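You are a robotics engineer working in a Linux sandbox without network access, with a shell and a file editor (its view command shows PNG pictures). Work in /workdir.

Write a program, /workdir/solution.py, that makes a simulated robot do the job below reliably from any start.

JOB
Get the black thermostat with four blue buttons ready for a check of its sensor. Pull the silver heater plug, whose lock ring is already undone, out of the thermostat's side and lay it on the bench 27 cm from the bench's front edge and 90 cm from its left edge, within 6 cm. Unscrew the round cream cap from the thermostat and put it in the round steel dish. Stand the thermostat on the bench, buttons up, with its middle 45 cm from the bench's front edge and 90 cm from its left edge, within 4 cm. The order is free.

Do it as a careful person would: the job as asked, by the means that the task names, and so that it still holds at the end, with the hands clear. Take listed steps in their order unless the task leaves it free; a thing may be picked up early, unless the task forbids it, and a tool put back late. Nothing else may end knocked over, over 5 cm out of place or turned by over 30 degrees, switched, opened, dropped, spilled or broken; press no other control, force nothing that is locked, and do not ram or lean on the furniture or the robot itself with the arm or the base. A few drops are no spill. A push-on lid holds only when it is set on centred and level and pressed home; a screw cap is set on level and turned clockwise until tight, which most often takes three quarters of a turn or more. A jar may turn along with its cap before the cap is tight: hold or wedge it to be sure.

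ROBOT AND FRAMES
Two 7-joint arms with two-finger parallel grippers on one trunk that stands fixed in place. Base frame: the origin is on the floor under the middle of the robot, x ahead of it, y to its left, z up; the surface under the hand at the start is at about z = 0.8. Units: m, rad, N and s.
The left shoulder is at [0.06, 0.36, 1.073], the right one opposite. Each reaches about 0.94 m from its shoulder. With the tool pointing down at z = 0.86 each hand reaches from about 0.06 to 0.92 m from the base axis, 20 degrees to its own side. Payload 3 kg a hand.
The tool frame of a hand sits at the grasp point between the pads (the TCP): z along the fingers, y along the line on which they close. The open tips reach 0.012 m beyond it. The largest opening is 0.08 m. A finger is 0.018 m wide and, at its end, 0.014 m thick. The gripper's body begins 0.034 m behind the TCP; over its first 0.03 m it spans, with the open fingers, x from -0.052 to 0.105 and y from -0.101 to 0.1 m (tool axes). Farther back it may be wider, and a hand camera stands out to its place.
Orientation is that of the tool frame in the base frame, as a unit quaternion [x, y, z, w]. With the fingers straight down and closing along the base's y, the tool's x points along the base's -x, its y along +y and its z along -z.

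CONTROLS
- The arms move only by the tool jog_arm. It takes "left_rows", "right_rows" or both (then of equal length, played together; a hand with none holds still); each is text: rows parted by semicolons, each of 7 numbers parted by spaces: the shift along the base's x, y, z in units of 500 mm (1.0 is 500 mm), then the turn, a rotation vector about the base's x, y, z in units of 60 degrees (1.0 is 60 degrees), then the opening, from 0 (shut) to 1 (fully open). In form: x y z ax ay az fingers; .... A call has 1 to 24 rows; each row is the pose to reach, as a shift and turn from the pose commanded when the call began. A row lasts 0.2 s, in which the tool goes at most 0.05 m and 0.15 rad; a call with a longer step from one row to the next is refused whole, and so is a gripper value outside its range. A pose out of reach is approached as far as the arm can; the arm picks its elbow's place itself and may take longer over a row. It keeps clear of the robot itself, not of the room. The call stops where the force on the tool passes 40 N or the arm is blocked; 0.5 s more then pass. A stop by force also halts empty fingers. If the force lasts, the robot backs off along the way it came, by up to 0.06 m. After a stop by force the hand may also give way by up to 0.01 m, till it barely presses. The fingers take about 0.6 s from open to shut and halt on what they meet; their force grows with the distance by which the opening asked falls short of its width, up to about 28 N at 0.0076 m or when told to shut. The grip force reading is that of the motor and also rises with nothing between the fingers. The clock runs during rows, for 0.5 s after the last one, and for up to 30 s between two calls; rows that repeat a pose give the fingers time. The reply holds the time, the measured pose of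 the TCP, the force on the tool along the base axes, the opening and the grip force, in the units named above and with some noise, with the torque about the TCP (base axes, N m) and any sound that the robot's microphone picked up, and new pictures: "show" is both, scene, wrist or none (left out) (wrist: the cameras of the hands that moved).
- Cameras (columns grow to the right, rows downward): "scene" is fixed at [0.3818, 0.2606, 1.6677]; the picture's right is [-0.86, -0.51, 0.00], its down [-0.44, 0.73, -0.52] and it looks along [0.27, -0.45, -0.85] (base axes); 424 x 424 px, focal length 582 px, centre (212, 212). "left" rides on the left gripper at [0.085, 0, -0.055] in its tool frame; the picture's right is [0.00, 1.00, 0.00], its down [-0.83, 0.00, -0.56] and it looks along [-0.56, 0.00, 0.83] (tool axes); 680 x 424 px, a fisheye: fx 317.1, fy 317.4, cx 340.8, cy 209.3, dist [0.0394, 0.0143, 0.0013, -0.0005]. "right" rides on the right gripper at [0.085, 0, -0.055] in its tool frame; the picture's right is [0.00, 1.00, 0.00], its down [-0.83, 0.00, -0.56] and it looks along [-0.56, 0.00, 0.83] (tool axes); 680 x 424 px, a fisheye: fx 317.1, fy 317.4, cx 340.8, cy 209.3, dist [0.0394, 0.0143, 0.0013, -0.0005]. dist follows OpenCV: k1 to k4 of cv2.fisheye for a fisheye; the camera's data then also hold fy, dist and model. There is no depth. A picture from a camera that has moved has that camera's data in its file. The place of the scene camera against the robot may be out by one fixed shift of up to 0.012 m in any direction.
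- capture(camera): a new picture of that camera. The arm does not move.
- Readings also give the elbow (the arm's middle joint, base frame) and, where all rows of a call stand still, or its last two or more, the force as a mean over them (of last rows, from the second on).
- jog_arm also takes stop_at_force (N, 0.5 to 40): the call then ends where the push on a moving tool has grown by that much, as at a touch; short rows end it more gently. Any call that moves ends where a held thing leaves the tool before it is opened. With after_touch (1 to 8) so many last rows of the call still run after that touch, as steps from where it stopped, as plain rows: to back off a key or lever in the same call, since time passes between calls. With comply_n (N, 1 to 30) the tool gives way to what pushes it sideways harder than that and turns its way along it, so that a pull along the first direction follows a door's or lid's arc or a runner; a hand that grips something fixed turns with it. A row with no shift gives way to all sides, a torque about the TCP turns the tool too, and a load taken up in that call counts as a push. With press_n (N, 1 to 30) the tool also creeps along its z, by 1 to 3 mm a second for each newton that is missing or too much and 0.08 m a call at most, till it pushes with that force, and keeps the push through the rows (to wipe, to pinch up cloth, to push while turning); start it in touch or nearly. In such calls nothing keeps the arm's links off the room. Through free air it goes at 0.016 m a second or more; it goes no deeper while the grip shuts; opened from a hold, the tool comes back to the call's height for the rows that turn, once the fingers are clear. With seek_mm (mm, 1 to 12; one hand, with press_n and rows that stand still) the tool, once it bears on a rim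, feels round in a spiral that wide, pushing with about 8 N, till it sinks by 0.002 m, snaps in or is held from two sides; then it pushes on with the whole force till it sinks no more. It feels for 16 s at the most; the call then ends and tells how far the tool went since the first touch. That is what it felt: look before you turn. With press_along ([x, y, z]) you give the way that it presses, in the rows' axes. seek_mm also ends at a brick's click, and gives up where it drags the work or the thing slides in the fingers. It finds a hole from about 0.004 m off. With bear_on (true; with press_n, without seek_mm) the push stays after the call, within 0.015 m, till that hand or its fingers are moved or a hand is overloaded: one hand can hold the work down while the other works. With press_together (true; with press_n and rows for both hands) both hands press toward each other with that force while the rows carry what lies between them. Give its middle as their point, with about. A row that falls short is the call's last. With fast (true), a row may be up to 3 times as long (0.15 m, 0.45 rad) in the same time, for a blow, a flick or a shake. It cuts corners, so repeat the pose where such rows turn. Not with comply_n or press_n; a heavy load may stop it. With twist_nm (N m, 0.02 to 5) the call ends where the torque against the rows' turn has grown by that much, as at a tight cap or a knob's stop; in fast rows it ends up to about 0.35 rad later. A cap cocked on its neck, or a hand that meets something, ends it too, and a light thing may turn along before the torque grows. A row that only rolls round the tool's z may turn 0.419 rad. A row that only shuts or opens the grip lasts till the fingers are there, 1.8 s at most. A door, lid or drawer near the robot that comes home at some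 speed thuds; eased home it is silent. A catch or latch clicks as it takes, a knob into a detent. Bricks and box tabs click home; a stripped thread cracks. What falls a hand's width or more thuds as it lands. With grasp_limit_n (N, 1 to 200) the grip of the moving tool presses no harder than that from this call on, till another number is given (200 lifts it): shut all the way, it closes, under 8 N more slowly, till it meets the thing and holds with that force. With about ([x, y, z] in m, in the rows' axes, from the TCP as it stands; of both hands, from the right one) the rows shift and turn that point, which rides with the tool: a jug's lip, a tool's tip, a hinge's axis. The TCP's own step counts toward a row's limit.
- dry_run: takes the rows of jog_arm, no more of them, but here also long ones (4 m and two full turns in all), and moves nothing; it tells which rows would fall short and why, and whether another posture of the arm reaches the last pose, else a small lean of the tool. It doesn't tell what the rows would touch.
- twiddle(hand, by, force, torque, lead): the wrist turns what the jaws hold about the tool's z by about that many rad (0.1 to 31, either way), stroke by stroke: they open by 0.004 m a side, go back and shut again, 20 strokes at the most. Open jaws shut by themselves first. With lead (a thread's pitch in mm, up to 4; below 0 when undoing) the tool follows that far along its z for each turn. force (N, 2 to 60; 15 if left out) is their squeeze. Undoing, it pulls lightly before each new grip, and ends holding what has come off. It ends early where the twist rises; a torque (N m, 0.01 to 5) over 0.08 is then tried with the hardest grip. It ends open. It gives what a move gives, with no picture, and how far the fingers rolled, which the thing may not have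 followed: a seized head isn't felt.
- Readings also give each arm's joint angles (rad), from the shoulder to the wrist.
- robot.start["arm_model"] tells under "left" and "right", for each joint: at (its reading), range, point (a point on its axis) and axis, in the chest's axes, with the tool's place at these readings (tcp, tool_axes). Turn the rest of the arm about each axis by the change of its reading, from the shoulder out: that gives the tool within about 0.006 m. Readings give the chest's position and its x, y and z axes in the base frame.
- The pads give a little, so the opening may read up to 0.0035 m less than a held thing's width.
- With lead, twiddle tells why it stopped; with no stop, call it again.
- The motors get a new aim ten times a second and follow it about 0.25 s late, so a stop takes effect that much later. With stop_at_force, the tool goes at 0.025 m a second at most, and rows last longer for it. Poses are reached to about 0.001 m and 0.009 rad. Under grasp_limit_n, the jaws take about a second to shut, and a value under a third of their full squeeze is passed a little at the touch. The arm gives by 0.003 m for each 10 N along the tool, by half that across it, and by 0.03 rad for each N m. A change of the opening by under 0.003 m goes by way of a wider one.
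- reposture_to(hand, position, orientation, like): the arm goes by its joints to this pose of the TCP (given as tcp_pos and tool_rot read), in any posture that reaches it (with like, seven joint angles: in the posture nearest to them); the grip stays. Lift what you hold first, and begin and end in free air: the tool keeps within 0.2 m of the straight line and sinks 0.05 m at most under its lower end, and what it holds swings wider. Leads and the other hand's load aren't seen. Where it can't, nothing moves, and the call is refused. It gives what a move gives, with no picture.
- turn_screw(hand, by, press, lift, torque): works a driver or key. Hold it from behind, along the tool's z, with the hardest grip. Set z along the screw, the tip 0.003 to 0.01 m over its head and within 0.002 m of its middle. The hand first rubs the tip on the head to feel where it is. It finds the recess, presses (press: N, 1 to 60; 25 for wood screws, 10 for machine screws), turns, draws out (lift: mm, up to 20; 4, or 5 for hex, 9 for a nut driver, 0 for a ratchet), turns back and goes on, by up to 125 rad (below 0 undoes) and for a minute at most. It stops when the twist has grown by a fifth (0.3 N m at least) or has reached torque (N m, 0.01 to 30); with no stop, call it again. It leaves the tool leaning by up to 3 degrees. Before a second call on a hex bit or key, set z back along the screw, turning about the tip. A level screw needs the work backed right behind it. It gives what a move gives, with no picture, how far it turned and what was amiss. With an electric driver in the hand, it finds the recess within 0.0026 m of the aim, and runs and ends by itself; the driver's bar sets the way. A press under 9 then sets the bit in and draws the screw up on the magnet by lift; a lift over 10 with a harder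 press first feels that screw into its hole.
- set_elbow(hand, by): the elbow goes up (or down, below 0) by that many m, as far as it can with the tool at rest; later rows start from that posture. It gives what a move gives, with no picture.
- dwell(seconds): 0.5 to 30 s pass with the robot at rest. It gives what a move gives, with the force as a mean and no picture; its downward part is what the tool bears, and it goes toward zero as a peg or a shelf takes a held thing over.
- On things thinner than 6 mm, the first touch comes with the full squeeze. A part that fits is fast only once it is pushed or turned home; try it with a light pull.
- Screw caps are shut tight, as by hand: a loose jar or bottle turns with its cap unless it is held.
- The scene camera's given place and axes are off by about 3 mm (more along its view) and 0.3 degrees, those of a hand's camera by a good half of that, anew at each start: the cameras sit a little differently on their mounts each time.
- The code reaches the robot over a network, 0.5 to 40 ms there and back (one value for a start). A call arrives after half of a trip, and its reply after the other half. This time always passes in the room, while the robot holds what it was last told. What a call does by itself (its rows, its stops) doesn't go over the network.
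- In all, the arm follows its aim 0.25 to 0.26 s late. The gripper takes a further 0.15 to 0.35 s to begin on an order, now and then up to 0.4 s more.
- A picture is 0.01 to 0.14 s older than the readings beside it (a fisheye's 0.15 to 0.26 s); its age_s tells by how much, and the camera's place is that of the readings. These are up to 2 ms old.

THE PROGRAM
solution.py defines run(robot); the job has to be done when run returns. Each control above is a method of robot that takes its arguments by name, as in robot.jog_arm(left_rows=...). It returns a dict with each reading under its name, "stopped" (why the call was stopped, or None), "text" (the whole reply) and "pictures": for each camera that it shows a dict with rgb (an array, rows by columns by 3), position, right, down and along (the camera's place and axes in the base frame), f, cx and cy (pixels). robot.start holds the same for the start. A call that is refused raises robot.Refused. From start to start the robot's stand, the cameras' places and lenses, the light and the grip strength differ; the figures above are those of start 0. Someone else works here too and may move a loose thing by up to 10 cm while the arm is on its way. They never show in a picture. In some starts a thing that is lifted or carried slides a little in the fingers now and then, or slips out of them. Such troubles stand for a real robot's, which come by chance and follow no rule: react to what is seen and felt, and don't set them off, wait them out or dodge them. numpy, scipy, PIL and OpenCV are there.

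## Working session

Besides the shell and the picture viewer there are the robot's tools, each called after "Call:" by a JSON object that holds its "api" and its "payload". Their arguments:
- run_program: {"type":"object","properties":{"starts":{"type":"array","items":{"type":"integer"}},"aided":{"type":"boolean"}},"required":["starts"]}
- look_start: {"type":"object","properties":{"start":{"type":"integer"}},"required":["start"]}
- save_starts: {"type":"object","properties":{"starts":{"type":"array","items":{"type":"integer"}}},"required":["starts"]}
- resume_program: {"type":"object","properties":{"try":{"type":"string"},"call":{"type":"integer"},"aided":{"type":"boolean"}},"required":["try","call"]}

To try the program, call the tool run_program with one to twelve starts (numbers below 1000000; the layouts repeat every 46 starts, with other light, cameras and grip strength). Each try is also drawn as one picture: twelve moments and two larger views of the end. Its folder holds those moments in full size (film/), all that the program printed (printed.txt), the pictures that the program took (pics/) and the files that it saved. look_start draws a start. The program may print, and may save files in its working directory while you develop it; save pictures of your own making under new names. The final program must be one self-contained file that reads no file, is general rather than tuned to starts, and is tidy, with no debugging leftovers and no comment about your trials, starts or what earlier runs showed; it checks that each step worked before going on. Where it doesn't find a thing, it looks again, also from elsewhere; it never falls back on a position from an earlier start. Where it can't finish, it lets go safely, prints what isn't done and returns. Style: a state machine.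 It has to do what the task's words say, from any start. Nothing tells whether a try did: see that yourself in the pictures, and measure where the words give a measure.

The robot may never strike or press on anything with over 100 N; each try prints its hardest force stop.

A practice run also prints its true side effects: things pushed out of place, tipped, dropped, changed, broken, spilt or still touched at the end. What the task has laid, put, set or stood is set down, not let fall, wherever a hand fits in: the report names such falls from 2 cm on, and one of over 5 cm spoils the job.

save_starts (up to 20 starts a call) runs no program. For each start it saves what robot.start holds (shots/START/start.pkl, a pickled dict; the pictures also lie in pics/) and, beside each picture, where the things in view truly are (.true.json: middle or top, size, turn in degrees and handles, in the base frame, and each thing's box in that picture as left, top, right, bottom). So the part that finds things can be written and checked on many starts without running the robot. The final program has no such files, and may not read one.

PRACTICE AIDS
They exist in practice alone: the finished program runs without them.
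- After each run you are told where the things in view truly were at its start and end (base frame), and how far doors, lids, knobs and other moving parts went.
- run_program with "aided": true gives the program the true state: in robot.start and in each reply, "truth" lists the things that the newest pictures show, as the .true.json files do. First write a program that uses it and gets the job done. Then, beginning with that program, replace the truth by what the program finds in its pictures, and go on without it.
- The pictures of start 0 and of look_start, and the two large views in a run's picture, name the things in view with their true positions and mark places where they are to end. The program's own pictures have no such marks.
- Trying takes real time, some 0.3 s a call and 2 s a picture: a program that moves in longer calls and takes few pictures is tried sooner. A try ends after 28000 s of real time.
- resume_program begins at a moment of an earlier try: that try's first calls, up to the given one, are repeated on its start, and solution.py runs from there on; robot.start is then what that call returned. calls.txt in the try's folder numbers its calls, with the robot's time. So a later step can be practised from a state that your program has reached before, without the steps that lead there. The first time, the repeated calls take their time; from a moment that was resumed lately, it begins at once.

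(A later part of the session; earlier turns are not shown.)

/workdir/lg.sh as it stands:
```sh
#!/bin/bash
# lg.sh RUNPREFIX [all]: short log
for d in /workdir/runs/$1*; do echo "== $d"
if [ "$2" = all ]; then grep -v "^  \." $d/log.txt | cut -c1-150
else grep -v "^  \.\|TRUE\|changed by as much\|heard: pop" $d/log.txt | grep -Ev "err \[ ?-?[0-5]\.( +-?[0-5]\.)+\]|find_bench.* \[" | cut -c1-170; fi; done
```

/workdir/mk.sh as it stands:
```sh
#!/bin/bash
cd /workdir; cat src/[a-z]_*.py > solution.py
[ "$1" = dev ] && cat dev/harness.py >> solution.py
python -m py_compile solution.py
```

```bash
cd /workdir && ./mk.sh dev
```

```text
(no output)
```

Call:
{"api": "run_program", "payload": {"starts": [37,38,39,40,41,107], "aided": true}}

```text
start 37: the program ran to its end; ended at 224 s after 149 calls; force stops 0; side effects: none; picture: runs/056_start37/film.png
truly, at the start (base frame, m): heater plug middle [0.764, -0.013, 0.832], turned 104.0 degrees; sensor housing middle [0.812, 0.051, 0.829], slid to 0.0 (shut 0.0, open 0.0); thermostat middle [0.77, 0.05, 0.828], turned -90.0 degrees; nut middle [0.522, 0.242, 0.818], turned -90.0 degrees; fan lock ring middle [0.715, -0.225, 0.808], turned to 360.0 degrees (shut 0.0, open 360.0); fan plug middle [0.716, -0.236, 0.807], turned 11.0 degrees; nut middle [0.548, 0.268, 0.818], turned -70.0 degrees; nut middle [0.558, 0.236, 0.818], turned -40.0 degrees; steel parts dish middle [0.54, 0.25, 0.821], turned -90.0 degrees; heater lock ring middle [0.764, -0.002, 0.832], turned to 360.0 degrees (shut 0.0, open 360.0); fan lead middle [0.832, -0.432, 0.802]; fan rotor middle [0.964, -0.349, 0.856], turned to -0.0 degrees (shut 0.0, open 360.0); heater lead middle [0.745, 0.122, 0.805]; cooling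 fan middle [0.965, -0.35, 0.851], turned -140.0 degrees; supply lead middle [0.829, -0.009, 0.807]; unit button middle [0.965, -0.12, 0.858], slid to -0.0 (shut 0.0, open 0.002)
truly, at the end (base frame, m): heater plug middle [0.686, 0.013, 0.808], turned -171.0 degrees; sensor housing middle [0.901, 0.013, 0.829], slid to 0.0 (shut 0.0, open 0.0); thermostat middle [0.862, -0.002, 0.828], turned -70.0 degrees; work bench top [0.8, 0.05, 0.8], turned -90.0 degrees; cross screwdriver middle [0.72, 0.65, 0.815], turned -78.0 degrees; fan plug middle [0.716, -0.236, 0.807], turned 11.0 degrees; sensor cap middle [0.517, 0.279, 0.822], turned -71.0 degrees; fan lock ring middle [0.715, -0.225, 0.808], turned to 360.0 degrees (shut 0.0, open 360.0); nut middle [0.548, 0.268, 0.818], turned -70.0 degrees
truly, parts that move: sensor housing slides from 0 (shut) to 0 (open) mm: 0 at the start, 0 to 0 on the way, 0 at the end; fan lock ring turns from 0 (shut) to 360 (open) degrees: 360 at the start, 360 to 360 on the way, 360 at the end; heater lock ring turns from 0 (shut) to 360 (open) degrees: 360 at the start, 360 to 360 on the way, 360 at the end; fan rotor turns from 0 (shut) to 360 (open) degrees: -0 at the start, -0 to -0 on the way, -0 at the end; unit button slides from 0 (shut) to 2 (open) mm: -0 at the start, -0 to -0 on the way, -0 at the end; down arrow button slides from 0 (shut) to 1 (open) mm: -0 at the start, -0 to -0 on the way, -0 at the end; up arrow button slides from 0 (shut) to 1 (open) mm: -0 at the start, -0 to -0 on the way, -0 at the end; power button slides from 0 (shut) to 1 (open) mm: -0 at the start, -0 to -0 on the way, -0 at the end
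Done: the cap is in the dish; the plug and the thermostat are at their places.

start 38: the program ran to its end; ended at 215 s after 140 calls; force stops 0; side effects: none; picture: runs/056_start38/film.png
truly, at the start (base frame, m): heater plug middle [0.714, -0.013, 0.832], turned 104.0 degrees; sensor housing middle [0.762, 0.051, 0.829], slid to 0.0 (shut 0.0, open 0.0); thermostat middle [0.72, 0.05, 0.828], turned -90.0 degrees; nut middle [0.508, 0.236, 0.818], turned -40.0 degrees; nut middle [0.498, 0.268, 0.818], turned -70.0 degrees; nut middle [0.472, 0.242, 0.818], turned -90.0 degrees; steel parts dish middle [0.49, 0.25, 0.821], turned -90.0 degrees; fan plug middle [0.666, -0.236, 0.807], turned 11.0 degrees; fan lock ring middle [0.665, -0.225, 0.808], turned to 360.0 degrees (shut 0.0, open 360.0); heater lead middle [0.695, 0.122, 0.805]; heater lock ring middle [0.714, -0.002, 0.832], turned to 360.0 degrees (shut 0.0, open 360.0); sensor cap middle [0.775, 0.051, 0.829], turned -90.0 degrees; fan lead middle [0.782, -0.432, 0.802]; warming plate middle [0.765, 0.41, 0.808], turned -90.0 degrees; capacitor middle [0.85, 0.265, 0.807], turned -60.0 degrees; supply lead middle [0.779, -0.009, 0.807]
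truly, at the end (base frame, m): heater plug middle [0.635, 0.004, 0.808], turned 180.0 degrees; sensor housing middle [0.847, 0.013, 0.829], slid to 0.0 (shut 0.0, open 0.0); thermostat middle [0.809, -0.002, 0.828], turned -70.0 degrees; work bench top [0.75, 0.05, 0.8], turned -90.0 degrees; cross screwdriver middle [0.67, 0.65, 0.815], turned -78.0 degrees; fan plug middle [0.666, -0.236, 0.807], turned 11.0 degrees; fan lock ring middle [0.665, -0.225, 0.808], turned to 360.0 degrees (shut 0.0, open 360.0); sensor cap middle [0.462, 0.274, 0.822], turned -63.0 degrees; nut middle [0.496, 0.268, 0.818], turned -68.0 degrees
truly, parts that move: sensor housing slides from 0 (shut) to 0 (open) mm: 0 at the start, 0 to 0 on the way, 0 at the end; fan lock ring turns from 0 (shut) to 360 (open) degrees: 360 at the start, 360 to 360 on the way, 360 at the end; heater lock ring turns from 0 (shut) to 360 (open) degrees: 360 at the start, 360 to 360 on the way, 360 at the end; unit button slides from 0 (shut) to 2 (open) mm: -0 at the start, -0 to -0 on the way, -0 at the end; down arrow button slides from 0 (shut) to 1 (open) mm: -0 at the start, -0 to -0 on the way, -0 at the end; power button slides from 0 (shut) to 1 (open) mm: -0 at the start, -0 to -0 on the way, -0 at the end; up arrow button slides from 0 (shut) to 1 (open) mm: -0 at the start, -0 to -0 on the way, -0 at the end; settings button slides from 0 (shut) to 1 (open) mm: -0 at the start, -0 to -0 on the way, -0 at the end
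Done: the cap is in the dish; the plug and the thermostat are at their places.

start 39: the program ran to its end; ended at 243 s after 159 calls; force stops 0; side effects: none; picture: runs/056_start39/film.png
truly, at the start (base frame, m): heater plug middle [0.764, -0.013, 0.832], turned 104.0 degrees; sensor housing middle [0.812, 0.051, 0.829], slid to 0.0 (shut 0.0, open 0.0); thermostat middle [0.77, 0.05, 0.828], turned -90.0 degrees; nut middle [0.548, 0.268, 0.818], turned -70.0 degrees; nut middle [0.558, 0.236, 0.818], turned -40.0 degrees; nut middle [0.522, 0.242, 0.818], turned -90.0 degrees; steel parts dish middle [0.54, 0.25, 0.821], turned -90.0 degrees; fan lock ring middle [0.715, -0.225, 0.808], turned to 360.0 degrees (shut 0.0, open 360.0); fan plug middle [0.716, -0.236, 0.807], turned 11.0 degrees; heater lead middle [0.745, 0.122, 0.805]; heater lock ring middle [0.764, -0.002, 0.832], turned to 360.0 degrees (shut 0.0, open 360.0); warming plate middle [0.815, 0.41, 0.808], turned -90.0 degrees; sensor cap middle [0.825, 0.051, 0.829], turned -90.0 degrees; capacitor middle [0.9, 0.265, 0.807], turned -60.0 degrees; supply lead middle [0.829, -0.009, 0.807]
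truly, at the end (base frame, m): heater plug middle [0.691, 0.012, 0.808], turned -161.0 degrees; sensor housing middle [0.901, 0.012, 0.829], slid to 0.0 (shut 0.0, open 0.0); thermostat middle [0.862, -0.003, 0.828], turned -70.0 degrees; work bench top [0.8, 0.05, 0.8], turned -90.0 degrees; cross screwdriver middle [0.72, 0.65, 0.815], turned -78.0 degrees; fan plug middle [0.716, -0.236, 0.807], turned 11.0 degrees; fan lock ring middle [0.715, -0.225, 0.808], turned to 360.0 degrees (shut 0.0, open 360.0); sensor cap middle [0.507, 0.274, 0.822], turned -82.0 degrees; nut middle [0.543, 0.269, 0.818], turned -66.0 degrees
truly, parts that move: sensor housing slides from 0 (shut) to 0 (open) mm: 0 at the start, 0 to 0 on the way, 0 at the end; fan lock ring turns from 0 (shut) to 360 (open) degrees: 360 at the start, 360 to 360 on the way, 360 at the end; heater lock ring turns from 0 (shut) to 360 (open) degrees: 360 at the start, 360 to 360 on the way, 360 at the end; unit button slides from 0 (shut) to 2 (open) mm: -0 at the start, -0 to -0 on the way, -0 at the end; power button slides from 0 (shut) to 1 (open) mm: -0 at the start, -0 to -0 on the way, -0 at the end; down arrow button slides from 0 (shut) to 1 (open) mm: -0 at the start, -0 to -0 on the way, -0 at the end; settings button slides from 0 (shut) to 1 (open) mm: -0 at the start, -0 to -0 on the way, -0 at the end; up arrow button slides from 0 (shut) to 1 (open) mm: -0 at the start, -0 to -0 on the way, -0 at the end
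Done: the cap is in the dish; the plug and the thermostat are at their places.

start 40: the program ran to its end; ended at 279 s after 177 calls; force stops 0; side effects: none; picture: runs/056_start40/film.png
truly, at the start (base frame, m): heater plug middle [0.714, -0.013, 0.832], turned 104.0 degrees; sensor housing middle [0.762, 0.051, 0.829], slid to 0.0 (shut 0.0, open 0.0); thermostat middle [0.72, 0.05, 0.828], turned -90.0 degrees; nut middle [0.508, 0.236, 0.818], turned -40.0 degrees; fan lock ring middle [0.665, -0.225, 0.808], turned to 360.0 degrees (shut 0.0, open 360.0); fan plug middle [0.666, -0.236, 0.807], turned 11.0 degrees; nut middle [0.498, 0.268, 0.818], turned -70.0 degrees; steel parts dish middle [0.49, 0.25, 0.821], turned -90.0 degrees; nut middle [0.472, 0.242, 0.818], turned -90.0 degrees; heater lead middle [0.695, 0.122, 0.805]; heater lock ring middle [0.714, -0.002, 0.832], turned to 360.0 degrees (shut 0.0, open 360.0); sensor cap middle [0.775, 0.051, 0.829], turned -90.0 degrees; warming plate middle [0.765, 0.41, 0.808], turned -90.0 degrees; supply lead middle [0.779, -0.009, 0.807]; capacitor middle [0.85, 0.265, 0.807], turned -60.0 degrees; unit button middle [0.915, -0.12, 0.858], slid to -0.0 (shut 0.0, open 0.002)
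truly, at the end (base frame, m): heater plug middle [0.639, 0.011, 0.808], turned -172.0 degrees; sensor housing middle [0.847, 0.013, 0.829], slid to 0.0 (shut 0.0, open 0.0); thermostat middle [0.808, -0.002, 0.828], turned -70.0 degrees; work bench top [0.75, 0.05, 0.8], turned -90.0 degrees; cross screwdriver middle [0.67, 0.65, 0.815], turned -78.0 degrees; fan plug middle [0.666, -0.236, 0.807], turned 11.0 degrees; fan lock ring middle [0.665, -0.225, 0.808], turned to 360.0 degrees (shut 0.0, open 360.0); sensor cap middle [0.455, 0.275, 0.822], turned -85.0 degrees; nut middle [0.494, 0.271, 0.818], turned -66.0 degrees; steel parts dish middle [0.486, 0.253, 0.821], turned -86.0 degrees
truly, parts that move: sensor housing slides from 0 (shut) to 0 (open) mm: 0 at the start, 0 to 0 on the way, 0 at the end; fan lock ring turns from 0 (shut) to 360 (open) degrees: 360 at the start, 360 to 360 on the way, 360 at the end; heater lock ring turns from 0 (shut) to 360 (open) degrees: 360 at the start, 360 to 360 on the way, 360 at the end; unit button slides from 0 (shut) to 2 (open) mm: -0 at the start, -0 to -0 on the way, -0 at the end; down arrow button slides from 0 (shut) to 1 (open) mm: -0 at the start, -0 to -0 on the way, -0 at the end; power button slides from 0 (shut) to 1 (open) mm: -0 at the start, -0 to -0 on the way, -0 at the end; up arrow button slides from 0 (shut) to 1 (open) mm: -0 at the start, -0 to -0 on the way, -0 at the end; settings button slides from 0 (shut) to 1 (open) mm: -0 at the start, -0 to -0 on the way, -0 at the end
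present_cap: the thermostat has turned in the fingers
Done: the cap is in the dish; the plug and the thermostat are at their places.

start 41: the program ran to its end; ended at 219 s after 139 calls; force stops 0; side effects: none; picture: runs/056_start41/film.png
truly, at the start (base frame, m): heater plug middle [0.714, -0.013, 0.832], turned 104.0 degrees; sensor housing middle [0.762, 0.051, 0.829], slid to 0.0 (shut 0.0, open 0.0); thermostat middle [0.72, 0.05, 0.828], turned -90.0 degrees; fan lock ring middle [0.665, -0.225, 0.808], turned to 360.0 degrees (shut 0.0, open 360.0); fan plug middle [0.666, -0.236, 0.807], turned 11.0 degrees; nut middle [0.508, 0.236, 0.818], turned -40.0 degrees; nut middle [0.498, 0.268, 0.818], turned -70.0 degrees; heater lead middle [0.695, 0.122, 0.805]; steel parts dish middle [0.49, 0.25, 0.821], turned -90.0 degrees; nut middle [0.472, 0.242, 0.818], turned -90.0 degrees; sensor cap middle [0.775, 0.051, 0.829], turned -90.0 degrees; heater lock ring middle [0.714, -0.002, 0.832], turned to 360.0 degrees (shut 0.0, open 360.0); capacitor middle [0.85, 0.265, 0.807], turned -60.0 degrees; warming plate middle [0.765, 0.41, 0.808], turned -90.0 degrees; terminal block middle [0.87, 0.295, 0.805], turned -78.0 degrees; supply lead middle [0.779, -0.009, 0.807]
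truly, at the end (base frame, m): heater plug middle [0.634, 0.007, 0.808], turned -179.0 degrees; sensor housing middle [0.847, 0.011, 0.829], slid to 0.0 (shut 0.0, open 0.0); thermostat middle [0.808, -0.004, 0.828], turned -70.0 degrees; work bench top [0.75, 0.05, 0.8], turned -90.0 degrees; cross screwdriver middle [0.67, 0.65, 0.815], turned -78.0 degrees; fan plug middle [0.666, -0.236, 0.807], turned 11.0 degrees; fan lock ring middle [0.665, -0.225, 0.808], turned to 360.0 degrees (shut 0.0, open 360.0); sensor cap middle [0.463, 0.277, 0.822], turned -65.0 degrees; nut middle [0.497, 0.268, 0.818], turned -70.0 degrees
truly, parts that move: sensor housing slides from 0 (shut) to 0 (open) mm: 0 at the start, 0 to 0 on the way, 0 at the end; fan lock ring turns from 0 (shut) to 360 (open) degrees: 360 at the start, 360 to 360 on the way, 360 at the end; heater lock ring turns from 0 (shut) to 360 (open) degrees: 360 at the start, 360 to 360 on the way, 360 at the end; unit button slides from 0 (shut) to 2 (open) mm: -0 at the start, -0 to -0 on the way, -0 at the end; socket switch turns from -12 (shut) to 12 (open) degrees: 12 at the start, 12 to 12 on the way, 12 at the end; power button slides from 0 (shut) to 1 (open) mm: -0 at the start, -0 to -0 on the way, -0 at the end; down arrow button slides from 0 (shut) to 1 (open) mm: -0 at the start, -0 to -0 on the way, -0 at the end; settings button slides from 0 (shut) to 1 (open) mm: -0 at the start, -0 to -0 on the way, -0 at the end
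Done: the cap is in the dish; the plug and the thermostat are at their places.

start 107: the program ran to its end; ended at 217 s after 141 calls; force stops 0; side effects: none; picture: runs/056_start107/film.png
truly, at the start (base frame, m): heater plug middle [0.664, -0.013, 0.832], turned 104.0 degrees; sensor housing middle [0.712, 0.051, 0.829], slid to 0.0 (shut 0.0, open 0.0); thermostat middle [0.67, 0.05, 0.828], turned -90.0 degrees; fan plug middle [0.616, -0.236, 0.807], turned 11.0 degrees; fan lock ring middle [0.615, -0.225, 0.808], turned to 360.0 degrees (shut 0.0, open 360.0); nut middle [0.458, 0.236, 0.818], turned -40.0 degrees; heater lead middle [0.645, 0.122, 0.805]; nut middle [0.448, 0.268, 0.818], turned -70.0 degrees; steel parts dish middle [0.44, 0.25, 0.821], turned -90.0 degrees; nut middle [0.422, 0.242, 0.818], turned -90.0 degrees; sensor cap middle [0.725, 0.051, 0.829], turned -90.0 degrees; heater lock ring middle [0.664, -0.002, 0.832], turned to 360.0 degrees (shut 0.0, open 360.0); capacitor middle [0.8, 0.265, 0.807], turned -60.0 degrees; fan lead middle [0.732, -0.432, 0.802]; warming plate middle [0.715, 0.41, 0.808], turned -90.0 degrees; supply lead middle [0.729, -0.009, 0.807]
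truly, at the end (base frame, m): heater plug middle [0.593, -0.004, 0.807], turned 171.0 degrees; sensor housing middle [0.8, 0.01, 0.829], slid to 0.0 (shut 0.0, open 0.0); thermostat middle [0.761, -0.005, 0.828], turned -70.0 degrees; work bench top [0.7, 0.05, 0.8], turned -90.0 degrees; cross screwdriver middle [0.62, 0.65, 0.815], turned -78.0 degrees; fan plug middle [0.616, -0.236, 0.807], turned 11.0 degrees; fan lock ring middle [0.615, -0.225, 0.808], turned to 360.0 degrees (shut 0.0, open 360.0); sensor cap middle [0.41, 0.275, 0.822], turned -62.0 degrees; nut middle [0.445, 0.27, 0.818], turned -67.0 degrees; fan lead middle [0.732, -0.432, 0.802]; warming plate middle [0.715, 0.41, 0.808], turned -90.0 degrees; pencil middle [0.68, -0.562, 0.804], turned -4.0 degrees; steel parts dish middle [0.438, 0.251, 0.821], turned -87.0 degrees
truly, parts that move: sensor housing slides from 0 (shut) to 0 (open) mm: 0 at the start, 0 to 0 on the way, 0 at the end; fan lock ring turns from 0 (shut) to 360 (open) degrees: 360 at the start, 360 to 360 on the way, 360 at the end; heater lock ring turns from 0 (shut) to 360 (open) degrees: 360 at the start, 360 to 360 on the way, 360 at the end; unit button slides from 0 (shut) to 2 (open) mm: -0 at the start, -0 to -0 on the way, -0 at the end; down arrow button slides from 0 (shut) to 1 (open) mm: -0 at the start, -0 to -0 on the way, -0 at the end; power button slides from 0 (shut) to 1 (open) mm: -0 at the start, -0 to -0 on the way, -0 at the end; up arrow button slides from 0 (shut) to 1 (open) mm: -0 at the start, -0 to -0 on the way, -0 at the end; settings button slides from 0 (shut) to 1 (open) mm: -0 at the start, -0 to -0 on the way, -0 at the end
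Done: the cap is in the dish; the plug and the thermostat are at their places.
```

```bash
cd /workdir && ./lg.sh 056; for d in runs/056*; do grep -E "bring_case" -A1 $d/log.txt | grep -E "carry_case|thermostat" | cut -c1-130 | tail -6; echo; done
```

```text
== /workdir/runs/056_start107
PRINT Done: the cap is in the dish; the plug and the thermostat are at their places.
END ('mostat', [0.761, -0.005, 0.828], 0) ('r plug', [0.593, -0.004, 0.807], 92) ('or cap', [0.41, 0.275, 0.822], 0)
== /workdir/runs/056_start37
   find_case p008_grip_case_scene [0.7715 0.0612 0.8   ] -0.1 err [ 1. 11.]
   SHORT 96 check_cap
   SHORT 97 check_cap
   find_loose_cap p100_check_cap_right None  err 
   find_loose_cap p100_check_cap_right None  err 
   find_case p106_grip_case_scene [0.7711 0.059  0.8   ] -0.2 err [ 2. 12.]
   find_plug p145_check_plug_right [0.6848 0.0073 0.8065] 70.0 err [-1. -6.]
   find_case p148_check_case_scene [0.8643 0.0086 0.8   ] 20.2 err [ 2. 11.]
PRINT Done: the cap is in the dish; the plug and the thermostat are at their places.
END ('mostat', [0.862, -0.002, 0.828], 0) ('r plug', [0.686, 0.013, 0.808], 92) ('or cap', [0.517, 0.279, 0.822], 0)
== /workdir/runs/056_start38
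   OUT 97 check_cap right hand out of reach, approached as far as the arm can: row 3 (row 3: the arm is stretched; short by 0.009 m and 0.0 rad)
PRINT Done: the cap is in the dish; the plug and the thermostat are at their places.
END ('mostat', [0.809, -0.002, 0.828], 0) ('r plug', [0.635, 0.004, 0.808], 92) ('or cap', [0.462, 0.274, 0.822], 0)
== /workdir/runs/056_start39
   find_case p008_grip_case_scene [0.7789 0.0481 0.8   ] -0.4 err [ 9. -2.]
   SHORT 107 check_cap
   SHORT 108 check_cap
   find_case p114_grip_case_scene [0.779 0.042 0.8  ] 0.4 err [ 8. -2.]
   find_case p158_check_case_scene [ 0.8714 -0.0056  0.8   ] 20.4 err [ 9. -3.]
PRINT Done: the cap is in the dish; the plug and the thermostat are at their places.
END ('mostat', [0.862, -0.003, 0.828], 0) ('r plug', [0.691, 0.012, 0.808], 92) ('or cap', [0.507, 0.274, 0.822], 0)
== /workdir/runs/056_start40
   find_case p008_grip_case_scene [0.7143 0.0477 0.8   ] 0.1 err [-6. -2.]
PRINT present_cap: the thermostat has turned in the fingers
   find_case p033_grip_case_scene [0.6371 0.0171 0.8   ] -1.5 err [-7. -2.]
   OUT 132 check_cap right hand out of reach, approached as far as the arm can: row 3 (row 3: the arm is stretched; short by 0.013 m and 0.0 rad)
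   find_case p134_grip_case_scene [0.7129 0.0434 0.8   ] 1.7 err [-6. -3.]
PRINT Done: the cap is in the dish; the plug and the thermostat are at their places.
END ('mostat', [0.808, -0.002, 0.828], 0) ('r plug', [0.639, 0.011, 0.808], 92) ('or cap', [0.455, 0.275, 0.822], 0)
== /workdir/runs/056_start41
   find_case p008_grip_case_scene [0.7262 0.0466 0.8   ] 0.4 err [ 6. -3.]
   find_case p016_grip_case_left [0.7192 0.0583 0.8   ] 0.1 err [-1.  8.]
   OUT 95 check_cap right hand out of reach, approached as far as the arm can: row 3 (row 3: the arm is stretched; short by 0.021 m and 0.0 rad)
   find_case p097_grip_case_scene [0.7253 0.0428 0.8   ] 0.6 err [ 6. -3.]
   find_case p104_grip_case_left [0.7184 0.0544 0.8   ] 0.3 err [-1.  8.]
   find_case p138_check_case_scene [ 0.8151 -0.0071  0.8   ] 20.0 err [ 7. -3.]
PRINT Done: the cap is in the dish; the plug and the thermostat are at their places.
END ('mostat', [0.808, -0.004, 0.828], 0) ('r plug', [0.634, 0.007, 0.808], 92) ('or cap', [0.463, 0.277, 0.822], 0)
  .69 113.2 bring_case/level_case/carry_case l p=[0.6683, 0.0635, 0.8564] F=[0.39, -0.86, 8.08] o=0.069,0.0455
  .70 114.3 bring_case/level_case/carry_case l p=[0.6682, 0.0636, 0.8565] F=[1.37, -1.12, 4.07] o=0.069,0.0455
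  .71 115.4 bring_case/level_case/carry_case l p=[0.6672, 0.0642, 0.8564] F=[0.8, -0.45, 0.46] o=0.069,0.0455
  .72 120.5 bring_case/level_case/carry_case l p=[0.6427, 0.0565, 0.8456] F=[1.2, -0.2, -2.9] o=0.069,0.0455
  .73 122.8 bring_case/carry_case l p=[0.6701, 0.0861, 0.8464] F=[-0.1, 0.3, -2.5] o=0.069,0.0455

  .72 112.4 bring_case/level_case/carry_case l p=[0.6693, 0.064, 0.8558] F=[1.56, 0.24, 3.71] o=0.0691,0.0453
  .73 113.5 bring_case/level_case/carry_case l p=[0.6681, 0.0638, 0.8558] F=[0.65, 0.31, 0.14] o=0.0691,0.0453
  .74 118.4 bring_case/level_case/carry_case l p=[0.6438, 0.0566, 0.844] F=[0.7, 1.9, -1.1] o=0.0691,0.0453
  .75 121.1 bring_case/carry_case l p=[0.7696, 0.0879, 0.8438] F=[-0.3, 1.5, 0.8] o=0.0691,0.0453

  .70 111.0 bring_case/level_case/carry_case l p=[0.6683, 0.0652, 0.8557] F=[0.66, -0.12, 6.1] o=0.069,0.0454
  .71 112.1 bring_case/level_case/carry_case l p=[0.6674, 0.0663, 0.8556] F=[0.5, -0.36, 0.29] o=0.069,0.0454
  .72 117.0 bring_case/level_case/carry_case l p=[0.644, 0.0585, 0.8437] F=[2.2, 0.2, -1.8] o=0.069,0.0454
  .73 119.2 bring_case/carry_case l p=[0.7175, 0.0886, 0.8437] F=[0.2, -0.5, -0.9] o=0.069,0.0454

  .83 135.7 bring_case/level_case/carry_case l p=[0.6658, 0.0624, 0.8554] F=[1.22, -0.34, 4.18] o=0.0691,0.0462
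  .84 136.8 bring_case/level_case/carry_case l p=[0.6657, 0.0625, 0.8554] F=[0.26, 0.19, 1.04] o=0.0691,0.0462
  .85 142.4 bring_case/level_case/carry_case l p=[0.6427, 0.0568, 0.8443] F=[0.1, 0.8, -2.3] o=0.0691,0.0462
  .86 145.1 bring_case/carry_case l p=[0.7696, 0.0864, 0.8439] F=[0.1, -0.2, -1.0] o=0.0691,0.0462

  .105 172.4 bring_case/level_case/carry_case l p=[0.6674, 0.0649, 0.8542] F=[0.37, -1.55, 6.42] o=0.0693,0.0456
  .106 173.6 bring_case/level_case/carry_case l p=[0.667, 0.0656, 0.8546] F=[0.51, -0.57, 0.78] o=0.0693,0.0456
  .107 178.5 bring_case/level_case/carry_case l p=[0.6426, 0.0593, 0.8449] F=[0.0, 0.7, -1.9] o=0.0693,0.0456
  .108 181.4 bring_case/carry_case l p=[0.7172, 0.088, 0.8463] F=[0.1, 0.4, -2.6] o=0.0693,0.0456

  .67 109.9 bring_case/level_case/carry_case l p=[0.6684, 0.0643, 0.8556] F=[1.11, -0.42, 5.69] o=0.0688,0.0457
  .68 111.0 bring_case/level_case/carry_case l p=[0.6679, 0.0643, 0.8556] F=[1.3, -0.36, 2.15] o=0.0688,0.0457
  .69 112.1 bring_case/level_case/carry_case l p=[0.6669, 0.0644, 0.8559] F=[0.16, -0.21, -2.0] o=0.0688,0.0457
  .70 117.1 bring_case/level_case/carry_case l p=[0.6457, 0.057, 0.8453] F=[0.5, -0.2, -2.3] o=0.0688,0.0457
  .71 119.2 bring_case/carry_case l p=[0.7188, 0.0881, 0.8448] F=[-0.2, 0.6, -2.4] o=0.0688,0.0457
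```

```bash
cd /workdir; grep -E "unscrew|SOUND|TRUE.*cap" runs/056_start39/log.txt | sed -n '34,62p' | cut -c1-135; echo; sed -n '/present_cap\/carry_case/,/recover\/clear l/p' runs/056_start40/log.txt | head -16 | cut -c1-150
```

```text
  .55 82.7 unscrew r p=[0.6516, -0.0016, 0.8783] F=[-0.51, 0.44, 0.01] o=0.0695,0.0452
  .56 83.8 unscrew r p=[0.6516, -0.0017, 0.8792] F=[-0.16, 0.25, -0.85] o=0.0695,0.0592
  .57 85.3 unscrew r p=[0.6518, -0.0016, 0.8793] F=[0.5, 0.3, -0.5] o=0.0695,0.0592
  .58 86.2 unscrew r p=[0.6515, -0.002, 0.8774] F=[0.3, 0.1, 0.9] o=0.0695,0.0592
  .59 87.9 unscrew r p=[0.6513, -0.0017, 0.8779] F=[0.58, 0.22, 1.73] o=0.0695,0.046
  .60 89.8 unscrew r p=[0.6506, -0.0012, 0.8786] F=[-0.18, 0.27, 5.35] o=0.0695,0.046
  .61 91.6 unscrew r p=[0.6504, -0.0012, 0.8789] F=[0.17, 0.4, 0.31] o=0.0695,0.0601
  .62 93.1 unscrew r p=[0.65, -0.0004, 0.8784] F=[-0.4, -0.4, 0.6] o=0.0695,0.0601
  .63 94.7 unscrew r p=[0.6503, -0.0003, 0.8783] F=[-1.18, -1.29, -0.06] o=0.0695,0.0454
  .64 96.6 unscrew r p=[0.6506, -0.0006, 0.8778] F=[0.62, -0.4, -0.04] o=0.0695,0.0454
  .65 97.7 unscrew r p=[0.6504, -0.0006, 0.878] F=[0.3, -0.25, -0.44] o=0.0695,0.0596
  .66 99.2 unscrew r p=[0.6498, -0.0012, 0.8786] F=[0.0, 0.6, -0.9] o=0.0695,0.0596
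  .67 100.8 unscrew r p=[0.6496, -0.0012, 0.8788] F=[-0.29, -0.56, -0.02] o=0.0695,0.0457
  .68 102.7 unscrew r p=[0.6504, -0.0011, 0.8785] F=[1.1, -3.11, -0.06] o=0.0695,0.0457
      TRUE 106.4 sensor cap [0.65, -0.005, 0.881] -9.0 52
  .69 106.4 unscrew/rock_off r p=[0.6508, -0.0032, 0.8815] F=[-0.21, 4.81, -6.17] o=0.0695,0.0455
  .70 110.1 unscrew/rock_off r p=[0.6507, -0.0042, 0.8835] F=[-1.34, 7.69, -7.51] o=0.0692,0.0455
  .71 113.8 unscrew/rock_off r p=[0.6507, -0.005, 0.8851] F=[-3.8, 9.93, -8.64] o=0.0693,0.0455
  .72 114.7 unscrew/rock_off r p=[0.651, -0.0012, 0.8829] F=[-3.4, -4.9, 5.7] o=0.0696,0.0455
  .73 116.7 unscrew r p=[0.6508, -0.0011, 0.8833] F=[0.81, -0.3, -0.92] o=0.0691,0.0589
  .74 118.2 unscrew r p=[0.6496, -0.0005, 0.8772] F=[0.5, 0.3, 0.5] o=0.0691,0.0589
  .75 119.0 unscrew r p=[0.6507, -0.0003, 0.8772] F=[0.3, -0.2, 0.4] o=0.0691,0.0589
  .76 120.7 unscrew r p=[0.6505, 0.0001, 0.879] F=[-1.2, 0.57, 1.88] o=0.0691,0.0463
  .77 122.5 unscrew r p=[0.65, 0.0008, 0.8807] F=[-4.88, 0.95, 6.19] o=0.0691,0.0458
  .78 126.3 unscrew/rock_off r p=[0.6521, -0.0041, 0.8831] F=[-3.26, 3.67, -0.99] o=0.0691,0.0462
      TRUE 130.0 sensor cap [0.655, -0.011, 0.885] 37.0 51
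  .79 130.0 unscrew/rock_off r p=[0.655, -0.0087, 0.8862] F=[-0.22, -0.04, -0.39] o=0.0691,0.0462
      TRUE 130.9 sensor cap [0.667, -0.041, 0.908] 37.0 51
  .80 130.9 unscrew r p=[0.6675, -0.038, 0.9087] F=[-0.8, 0.8, 0.5] o=0.0691,0.0462

  .23 34.5 present_cap/carry_case l p=[0.6656, 0.064, 0.8605] F=[0.0, -1.2, 6.0] o=0.072,0.08
PRINT present_cap: the thermostat has turned in the fingers
  .24 35.2 recover/clear r p=[0.448, -0.3495, 1.1205] F=[-0.23, 0.03, -0.12] o=0.072,0.08
  .25 36.4 recover/clear/set_case_down/level_case/carry_case l p=[0.6657, 0.0639, 0.8605] F=[-0.46, -0.1, 2.29] o=0.072,0.08
  .26 37.5 recover/clear/set_case_down/level_case/carry_case l p=[0.6657, 0.064, 0.8606] F=[-0.01, -0.44, 0.59] o=0.072,0.08
      TRUE 43.1 heater plug [0.636, -0.044, 0.832] 126.0 90
      TRUE 43.1 thermostat [0.643, 0.018, 0.828] -91.0 0
      TRUE 43.1 sensor cap [0.698, 0.019, 0.829] -91.0 90
  .27 43.1 recover/clear/set_case_down/level_case/carry_case l p=[0.6434, 0.0577, 0.8493] F=[-2.3, 0.4, 6.2] o=0.0689,0.08
   STOP 28 44.1 recover/clear/set_case_down stopped in row 1 (left hand): the force on the tool changed by as much as was asked; the commanded pose no
  .28 44.1 recover/clear/set_case_down l p=[0.6433, 0.0578, 0.8493] F=[0.5, 0.6, 1.1] o=0.0689,0.08
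  .29 45.2 recover/clear/set_case_down l p=[0.6433, 0.0578, 0.8491] F=[0.15, 0.22, 0.34] o=0.0799,0.08
  .30 46.4 recover/clear l p=[0.6414, 0.1088, 0.9479] F=[-0.5, -0.4, -0.4] o=0.0799,0.08
  .44 72.7 present_cap/carry_case l p=[0.6671, 0.0656, 0.856] F=[0.8, -0.3, -0.8] o=0.0692,0.08
  .45 74.9 present_cap l p=[0.6675, 0.0658, 0.8556] F=[-1.58, 1.04, 9.0] o=0.0692,0.08
  .46 78.2 unscrew r p=[0.6922, -0.1004, 0.967] F=[-0.3, 0.5, -0.4] o=0.0692,0.0598
```

```bash
cd /workdir && ./mk.sh && cat src/b_case.py src/c_bench.py src/d_small.py && grep -n -E "open\(|pickle|truth|imwrite|import " solution.py; python -m pyflakes solution.py 2>&1 | head
```

```text
# ---------------------------------------------------------------- finding the thermostat

def panel_pattern(points):
    """1 on the blue display and the four blue buttons, 0 on the dark panel round them."""
    display = (np.abs(points[..., :2]) < DISPLAY_HALF).all(axis=-1)
    buttons = gap(np.abs(points), np.abs(BUTTONS[0])) < BUTTON_RADIUS
    return (display | buttons).astype(np.float32)


def find_case(picture, around, reach, facing=None):
    """Pose of the thermostat, standing buttons up within reach of a place, or None.

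    The panel looks alike both ways round: the cream neck decides, or, where that is not
    plain to see, the yaw that the case is known to be facing.
    """
    blue = np.clip((picture.blue - 0.1) / 0.3, 0, 1)
    pitch = 0.0015
    area = on_bench(around, 0, PANEL[2]).point(grid(reach + 0.04, reach + 0.04, pitch))
    view = np.nan_to_num(picture.sample(blue, area))
    lit = (blurred(view, 1) > 0.1).astype(int)
    patch = grid(0.039, 0.039, pitch)
    rim = len(patch) // 2
    best = (0.0, None, None)
    for yaw in range(-90, 90, 10):
        pattern = blurred(panel_pattern(patch @ turn(Z, yaw)), 1)
        match = cv2.matchTemplate(view, pattern, cv2.TM_CCOEFF_NORMED)
        steps = np.rint(BUTTONS @ turn(Z, yaw).T / pitch).astype(int)[:, :2]
        buttons_lit = sum(np.roll(lit, -step, axis=(0, 1)) for step in steps)[rim:-rim, rim:-rim]
        match[buttons_lit < 3] = 0
        i, j = peak(match)
        if match[i, j] > best[0]:
            best = (match[i, j], area[i + rim, j + rim], yaw)
    if best[0] < 0.65:
        return None

    patch = grid(0.018, 0.036, 0.0005)
    pattern = blurred(panel_pattern(patch), 3)

    def fit(v):
        seen = picture.sample(blue, on_bench(v, v[2], PANEL[2]).point(patch))
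        return correlation(np.nan_to_num(seen), pattern)

    (x, y, yaw), score = best_near(fit, [*best[1][:2], best[2]], [0.001, 0.001, 3])
    panel = on_bench((x, y), yaw, PANEL[2])
    if score < 0.65 or (picture.sample(blurred(blue, 1), panel.point(BUTTONS)) > 0.1).sum() < 3:
        return None
    both_ways = [panel @ Pose(np.zeros(3), turn(Z, flip)) @ Pose(-PANEL, np.eye(3))
                 for flip in (0, 180)]
    colours = [neck_colour(picture, case) for case in both_ways]
    if abs(colours[0] - colours[1]) > 0.028:
        return both_ways[int(np.argmax(colours))]
    if facing is None:
        return None
    return min(both_ways, key=lambda case: abs(wrapped(case.yaw - facing)))


def neck_colour(picture, case):
    """How cream the picture is where the upper side of the neck would be."""
    along, angle = np.meshgrid(np.linspace(0.039, 0.054, 12), np.radians(np.linspace(-60, 60, 13)))
    tube = np.stack([along, CAP_MIDDLE[1] + NECK_RADIUS * np.sin(angle),
                     CAP_MIDDLE[2] + NECK_RADIUS * np.cos(angle)], axis=-1)
    return float(np.percentile(np.nan_to_num(picture.sample(picture.cream, case.point(tube))), 80))


# ---------------------------------------------------------------- finding the bench and the dish

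def edge_across(pictures, frame, offsets, span):
    """The straight edge in the bench's plane that at least two pictures agree on.

    It runs along the frame's y over span, at one of the offsets along its x. Lines on the floor
    or the walls shift from one picture to the next. Gives the offset and the edge's strength.
    """
    x, y = np.meshgrid(offsets, np.linspace(*span, 60), indexing="ij")
    points = frame.point(np.stack([x, y, np.zeros_like(x)], axis=-1))
    strengths = []
    for picture in pictures:
        level = np.log(picture.sample(picture.light, points) + 10)
        step = np.nan_to_num(level[4:] - level[:-4])
        strengths.append(np.abs(np.median(step, axis=1)))
    agreed = np.sort(strengths, axis=0)[-2]
    agreed = np.convolve(agreed, [0.25, 0.5, 0.25], "same")
    return offsets[agreed.argmax() + 2], agreed.max()


def find_bench(pictures):
    """The bench's front left corner, with x along its left edge, or None."""
    offsets = np.arange(0.15, 0.65, 0.002)
    fronts = {yaw: edge_across(pictures, on_bench((0, 0), yaw), offsets, (0.1, 0.65))
              for yaw in np.arange(-12, 12.1, 0.5)}
    yaw = max(fronts, key=lambda key: fronts[key][1])
    front, front_strength = fronts[yaw]
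    left, left_strength = edge_across(pictures, on_bench((0, 0), yaw + 90),
                                      np.arange(0.6, 1.2, 0.002), (-front - 0.25, -front - 0.02))
    if min(front_strength, left_strength) < 0.04:
        return None
    return on_bench(on_bench((0, 0), yaw).point([front, left, 0]), yaw)


def ring_scores(picture, area, radius):
    """For each point of a level area, how well the picture's edges follow a circle round it."""
    pitch = np.linalg.norm(area[0, 1] - area[0, 0])
    level = np.log(picture.sample(picture.light, area) + 10)
    rows, columns = np.gradient(blurred(level, 0.7) - blurred(level, 1.5))
    slope = np.nan_to_num(rows + 1j * columns)
    edges = slope ** 2 / (np.abs(slope) ** 2 + 0.01 ** 2)
    patch = grid(radius + 3 * pitch, radius + 3 * pitch, pitch)
    spoke = patch[..., 0] + 1j * patch[..., 1]
    ring = np.exp(-0.5 * ((np.abs(spoke) - radius) / pitch) ** 2)
    kernel = ring * np.exp(2j * np.angle(spoke)) / ring.sum()
    return filtered(edges.real, kernel.real) + filtered(edges.imag, kernel.imag)


def find_dish(picture, around, reach):
    """The middle of the round steel dish, on the bench, or None."""
    area = on_bench(around).point(grid(reach + 0.085, reach + 0.085, 0.0015))
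    scores = np.mean([ring_scores(picture, area + height * Z, radius)
                      for height, radius in (DISH_RIM, DISH_FLOOR)], axis=0)
    best = peak(scores, gap(area, around) < reach)
    return area[best] if scores[best] > 0.27 else None


def free_headings(picture, dish, offset):
    """Headings from the dish's middle, first those where a cap at this offset meets least."""
    area = on_bench(dish, 0, DISH_FLOOR[0] + 0.006).point(grid(0.05, 0.05, 0.0007))
    level = np.log(picture.sample(picture.light, area) + 10)
    detail = np.nan_to_num(np.abs(blurred(level, 1) - blurred(level, 3)))
    clutter = np.clip(detail - 0.03, 0, 0.1) * (gap(area, dish) < 0.04)

    def under_cap(heading):
        spot = dish + turn(Z, heading) @ X * offset
        return (clutter * np.clip(1 - gap(area, spot) / 0.04, 0, 1)).sum()

    return sorted(range(0, 360, 5), key=under_cap)


# ---------------------------------------------------------------- finding the cap and the plug

def outline_score(picture, cream, cap, circles):
    """How much creamier the picture is inside the outline of a cap than just outside it.

    The cap's axis is the x of its pose; circles are pairs of a place on that axis and a radius.
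    """
    angles = np.radians(np.arange(0, 360, 7.5))
    rounds = [np.column_stack([0 * angles + along, radius * np.cos(angles), radius * np.sin(angles)])
              for along, radius in circles]
    points = np.column_stack(picture.pixels(cap.point(np.vstack(rounds))))
    outline = points[np.argmax(points @ [np.cos(angles), np.sin(angles)], axis=0)]
    middle = outline.mean(axis=0)
    scales = np.array([0.2, 0.5, 0.75, 0.87, 0.95, 1.05, 1.13, 1.25])[:, None, None]
    seen = np.nan_to_num(values_at(cream, *np.moveaxis(middle + scales * (outline - middle), 2, 0)))
    return float(seen[:5].mean() - seen[5:].mean())


def cream_layer(picture):
    """1 where the picture is cream, 0 where it is grey or a strong yellow or brown."""
    return np.interp(blurred(picture.cream, 0.8), [0.025, 0.055, 0.2, 0.26], [0, 1, 1, 0]).astype(np.float32)


def find_cap_on_neck(picture, case):
    """The middle of the cap, if it sits on the neck at about the place expected, or None."""
    cream = cream_layer(picture)

    def cap(shift):
        return case @ Pose(CAP_MIDDLE + [0, *shift], np.eye(3))

    def best_fit(circles):
        def fit(shift):
            return outline_score(picture, cream, cap(shift), circles)
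        start = max(grid(0.024, 0.024, 0.006).reshape(-1, 3)[:, :2], key=fit)
        return best_near(fit, start, [0.002, 0.002])

    shift, score = best_fit((NECK_CIRCLES[0], *CAP_CIRCLES))
    return cap(shift).p if score > max(0.7, best_fit(NECK_CIRCLES)[1]) else None


def find_loose_cap(picture, around, reach, height=0.0):
    """The middle of the cap, lying flat on a surface at this height, or None."""
    cream = cream_layer(picture)
    area = on_bench(around, 0, height + CAP_HALF_HEIGHT).point(grid(reach + 0.035, reach + 0.035, 0.002))
    distance = gap(grid(0.034, 0.034, 0.002), (0, 0))
    disc, ring = distance < 0.022, (distance > 0.027) & (distance < 0.035)
    scores = filtered(np.nan_to_num(picture.sample(cream, area)), disc / disc.sum() - ring / ring.sum())
    start = area[peak(scores, gap(area, around) < reach)]

    def fit(xy):
        return outline_score(picture, cream, Pose(np.append(xy, start[2]), axes(X, Z)), CAP_CIRCLES)

    xy, score = best_near(fit, start[:2], [0.002, 0.002])
    return np.append(xy, start[2]) if score > 0.7 else None


def plug_layers(picture, area):
    """For a level area in steps of 1 mm: narrow shiny things, and thin black ones."""
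    level = np.log(picture.sample(picture.light, area) + 10)
    level = blurred(np.nan_to_num(level - np.nanmedian(level)), 0.5)
    flat_and_bright = (level > 0.3) & (morphed(level, cv2.MORPH_GRADIENT, 3) < 0.06)
    glare = morphed(morphed(flat_and_bright, cv2.MORPH_OPEN, 3), cv2.MORPH_DILATE, 5)
    level = np.where(glare > 0, np.minimum(level, 0), level)
    shine = np.clip(morphed(level, cv2.MORPH_TOPHAT, 15) / 0.3, 0, 1) * np.clip(level / 0.3 + 2, 0, 1)
    black = np.clip(morphed(level, cv2.MORPH_BLACKHAT, 9) / 0.7, 0, 1)
    return shine, black


def find_plug(pictures, around, reach, case):
    """Pose of a plug that lies on the bench, x along it, or None: a shiny body on a black lead."""
    area = on_bench(around, 0, PLUG_HALF[1]).point(grid(reach + 0.025, reach + 0.025, 0.001))
    shine, black = np.mean([plug_layers(picture, area) for picture in pictures], axis=0)
    allowed = (gap(area, around) < reach) & (off_case(case, area) > 0.005)
    best = (0.0, None)
    for yaw in range(0, 360, 10):
        local = (grid(0.025, 0.025, 0.001) @ turn(Z, yaw))[..., :2]
        outside = (np.abs(local) - PLUG_HALF).max(axis=-1)
        body, border, lead = (part / part.sum() for part in (
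            outside < 0, (outside > 0.001) & (outside < 0.008),
            gap(local, (-PLUG_HALF[0] - 0.004, 0)) < 0.0025))
        scores = filtered(shine, body - border) * (1 + filtered(black, lead - body))
        at = peak(scores, allowed)
        if scores[at] > best[0]:
            best = (scores[at], Pose(area[at], turn(Z, yaw)))
    return best[1] if best[0] > 0.4 else None
9:from itertools import chain, pairwise
10:from typing import NamedTuple
12:import cv2
13:import numpy as np
14:from scipy.optimize import minimize
15:from scipy.spatial.transform import Rotation
python3.13: No module named pyflakes
```

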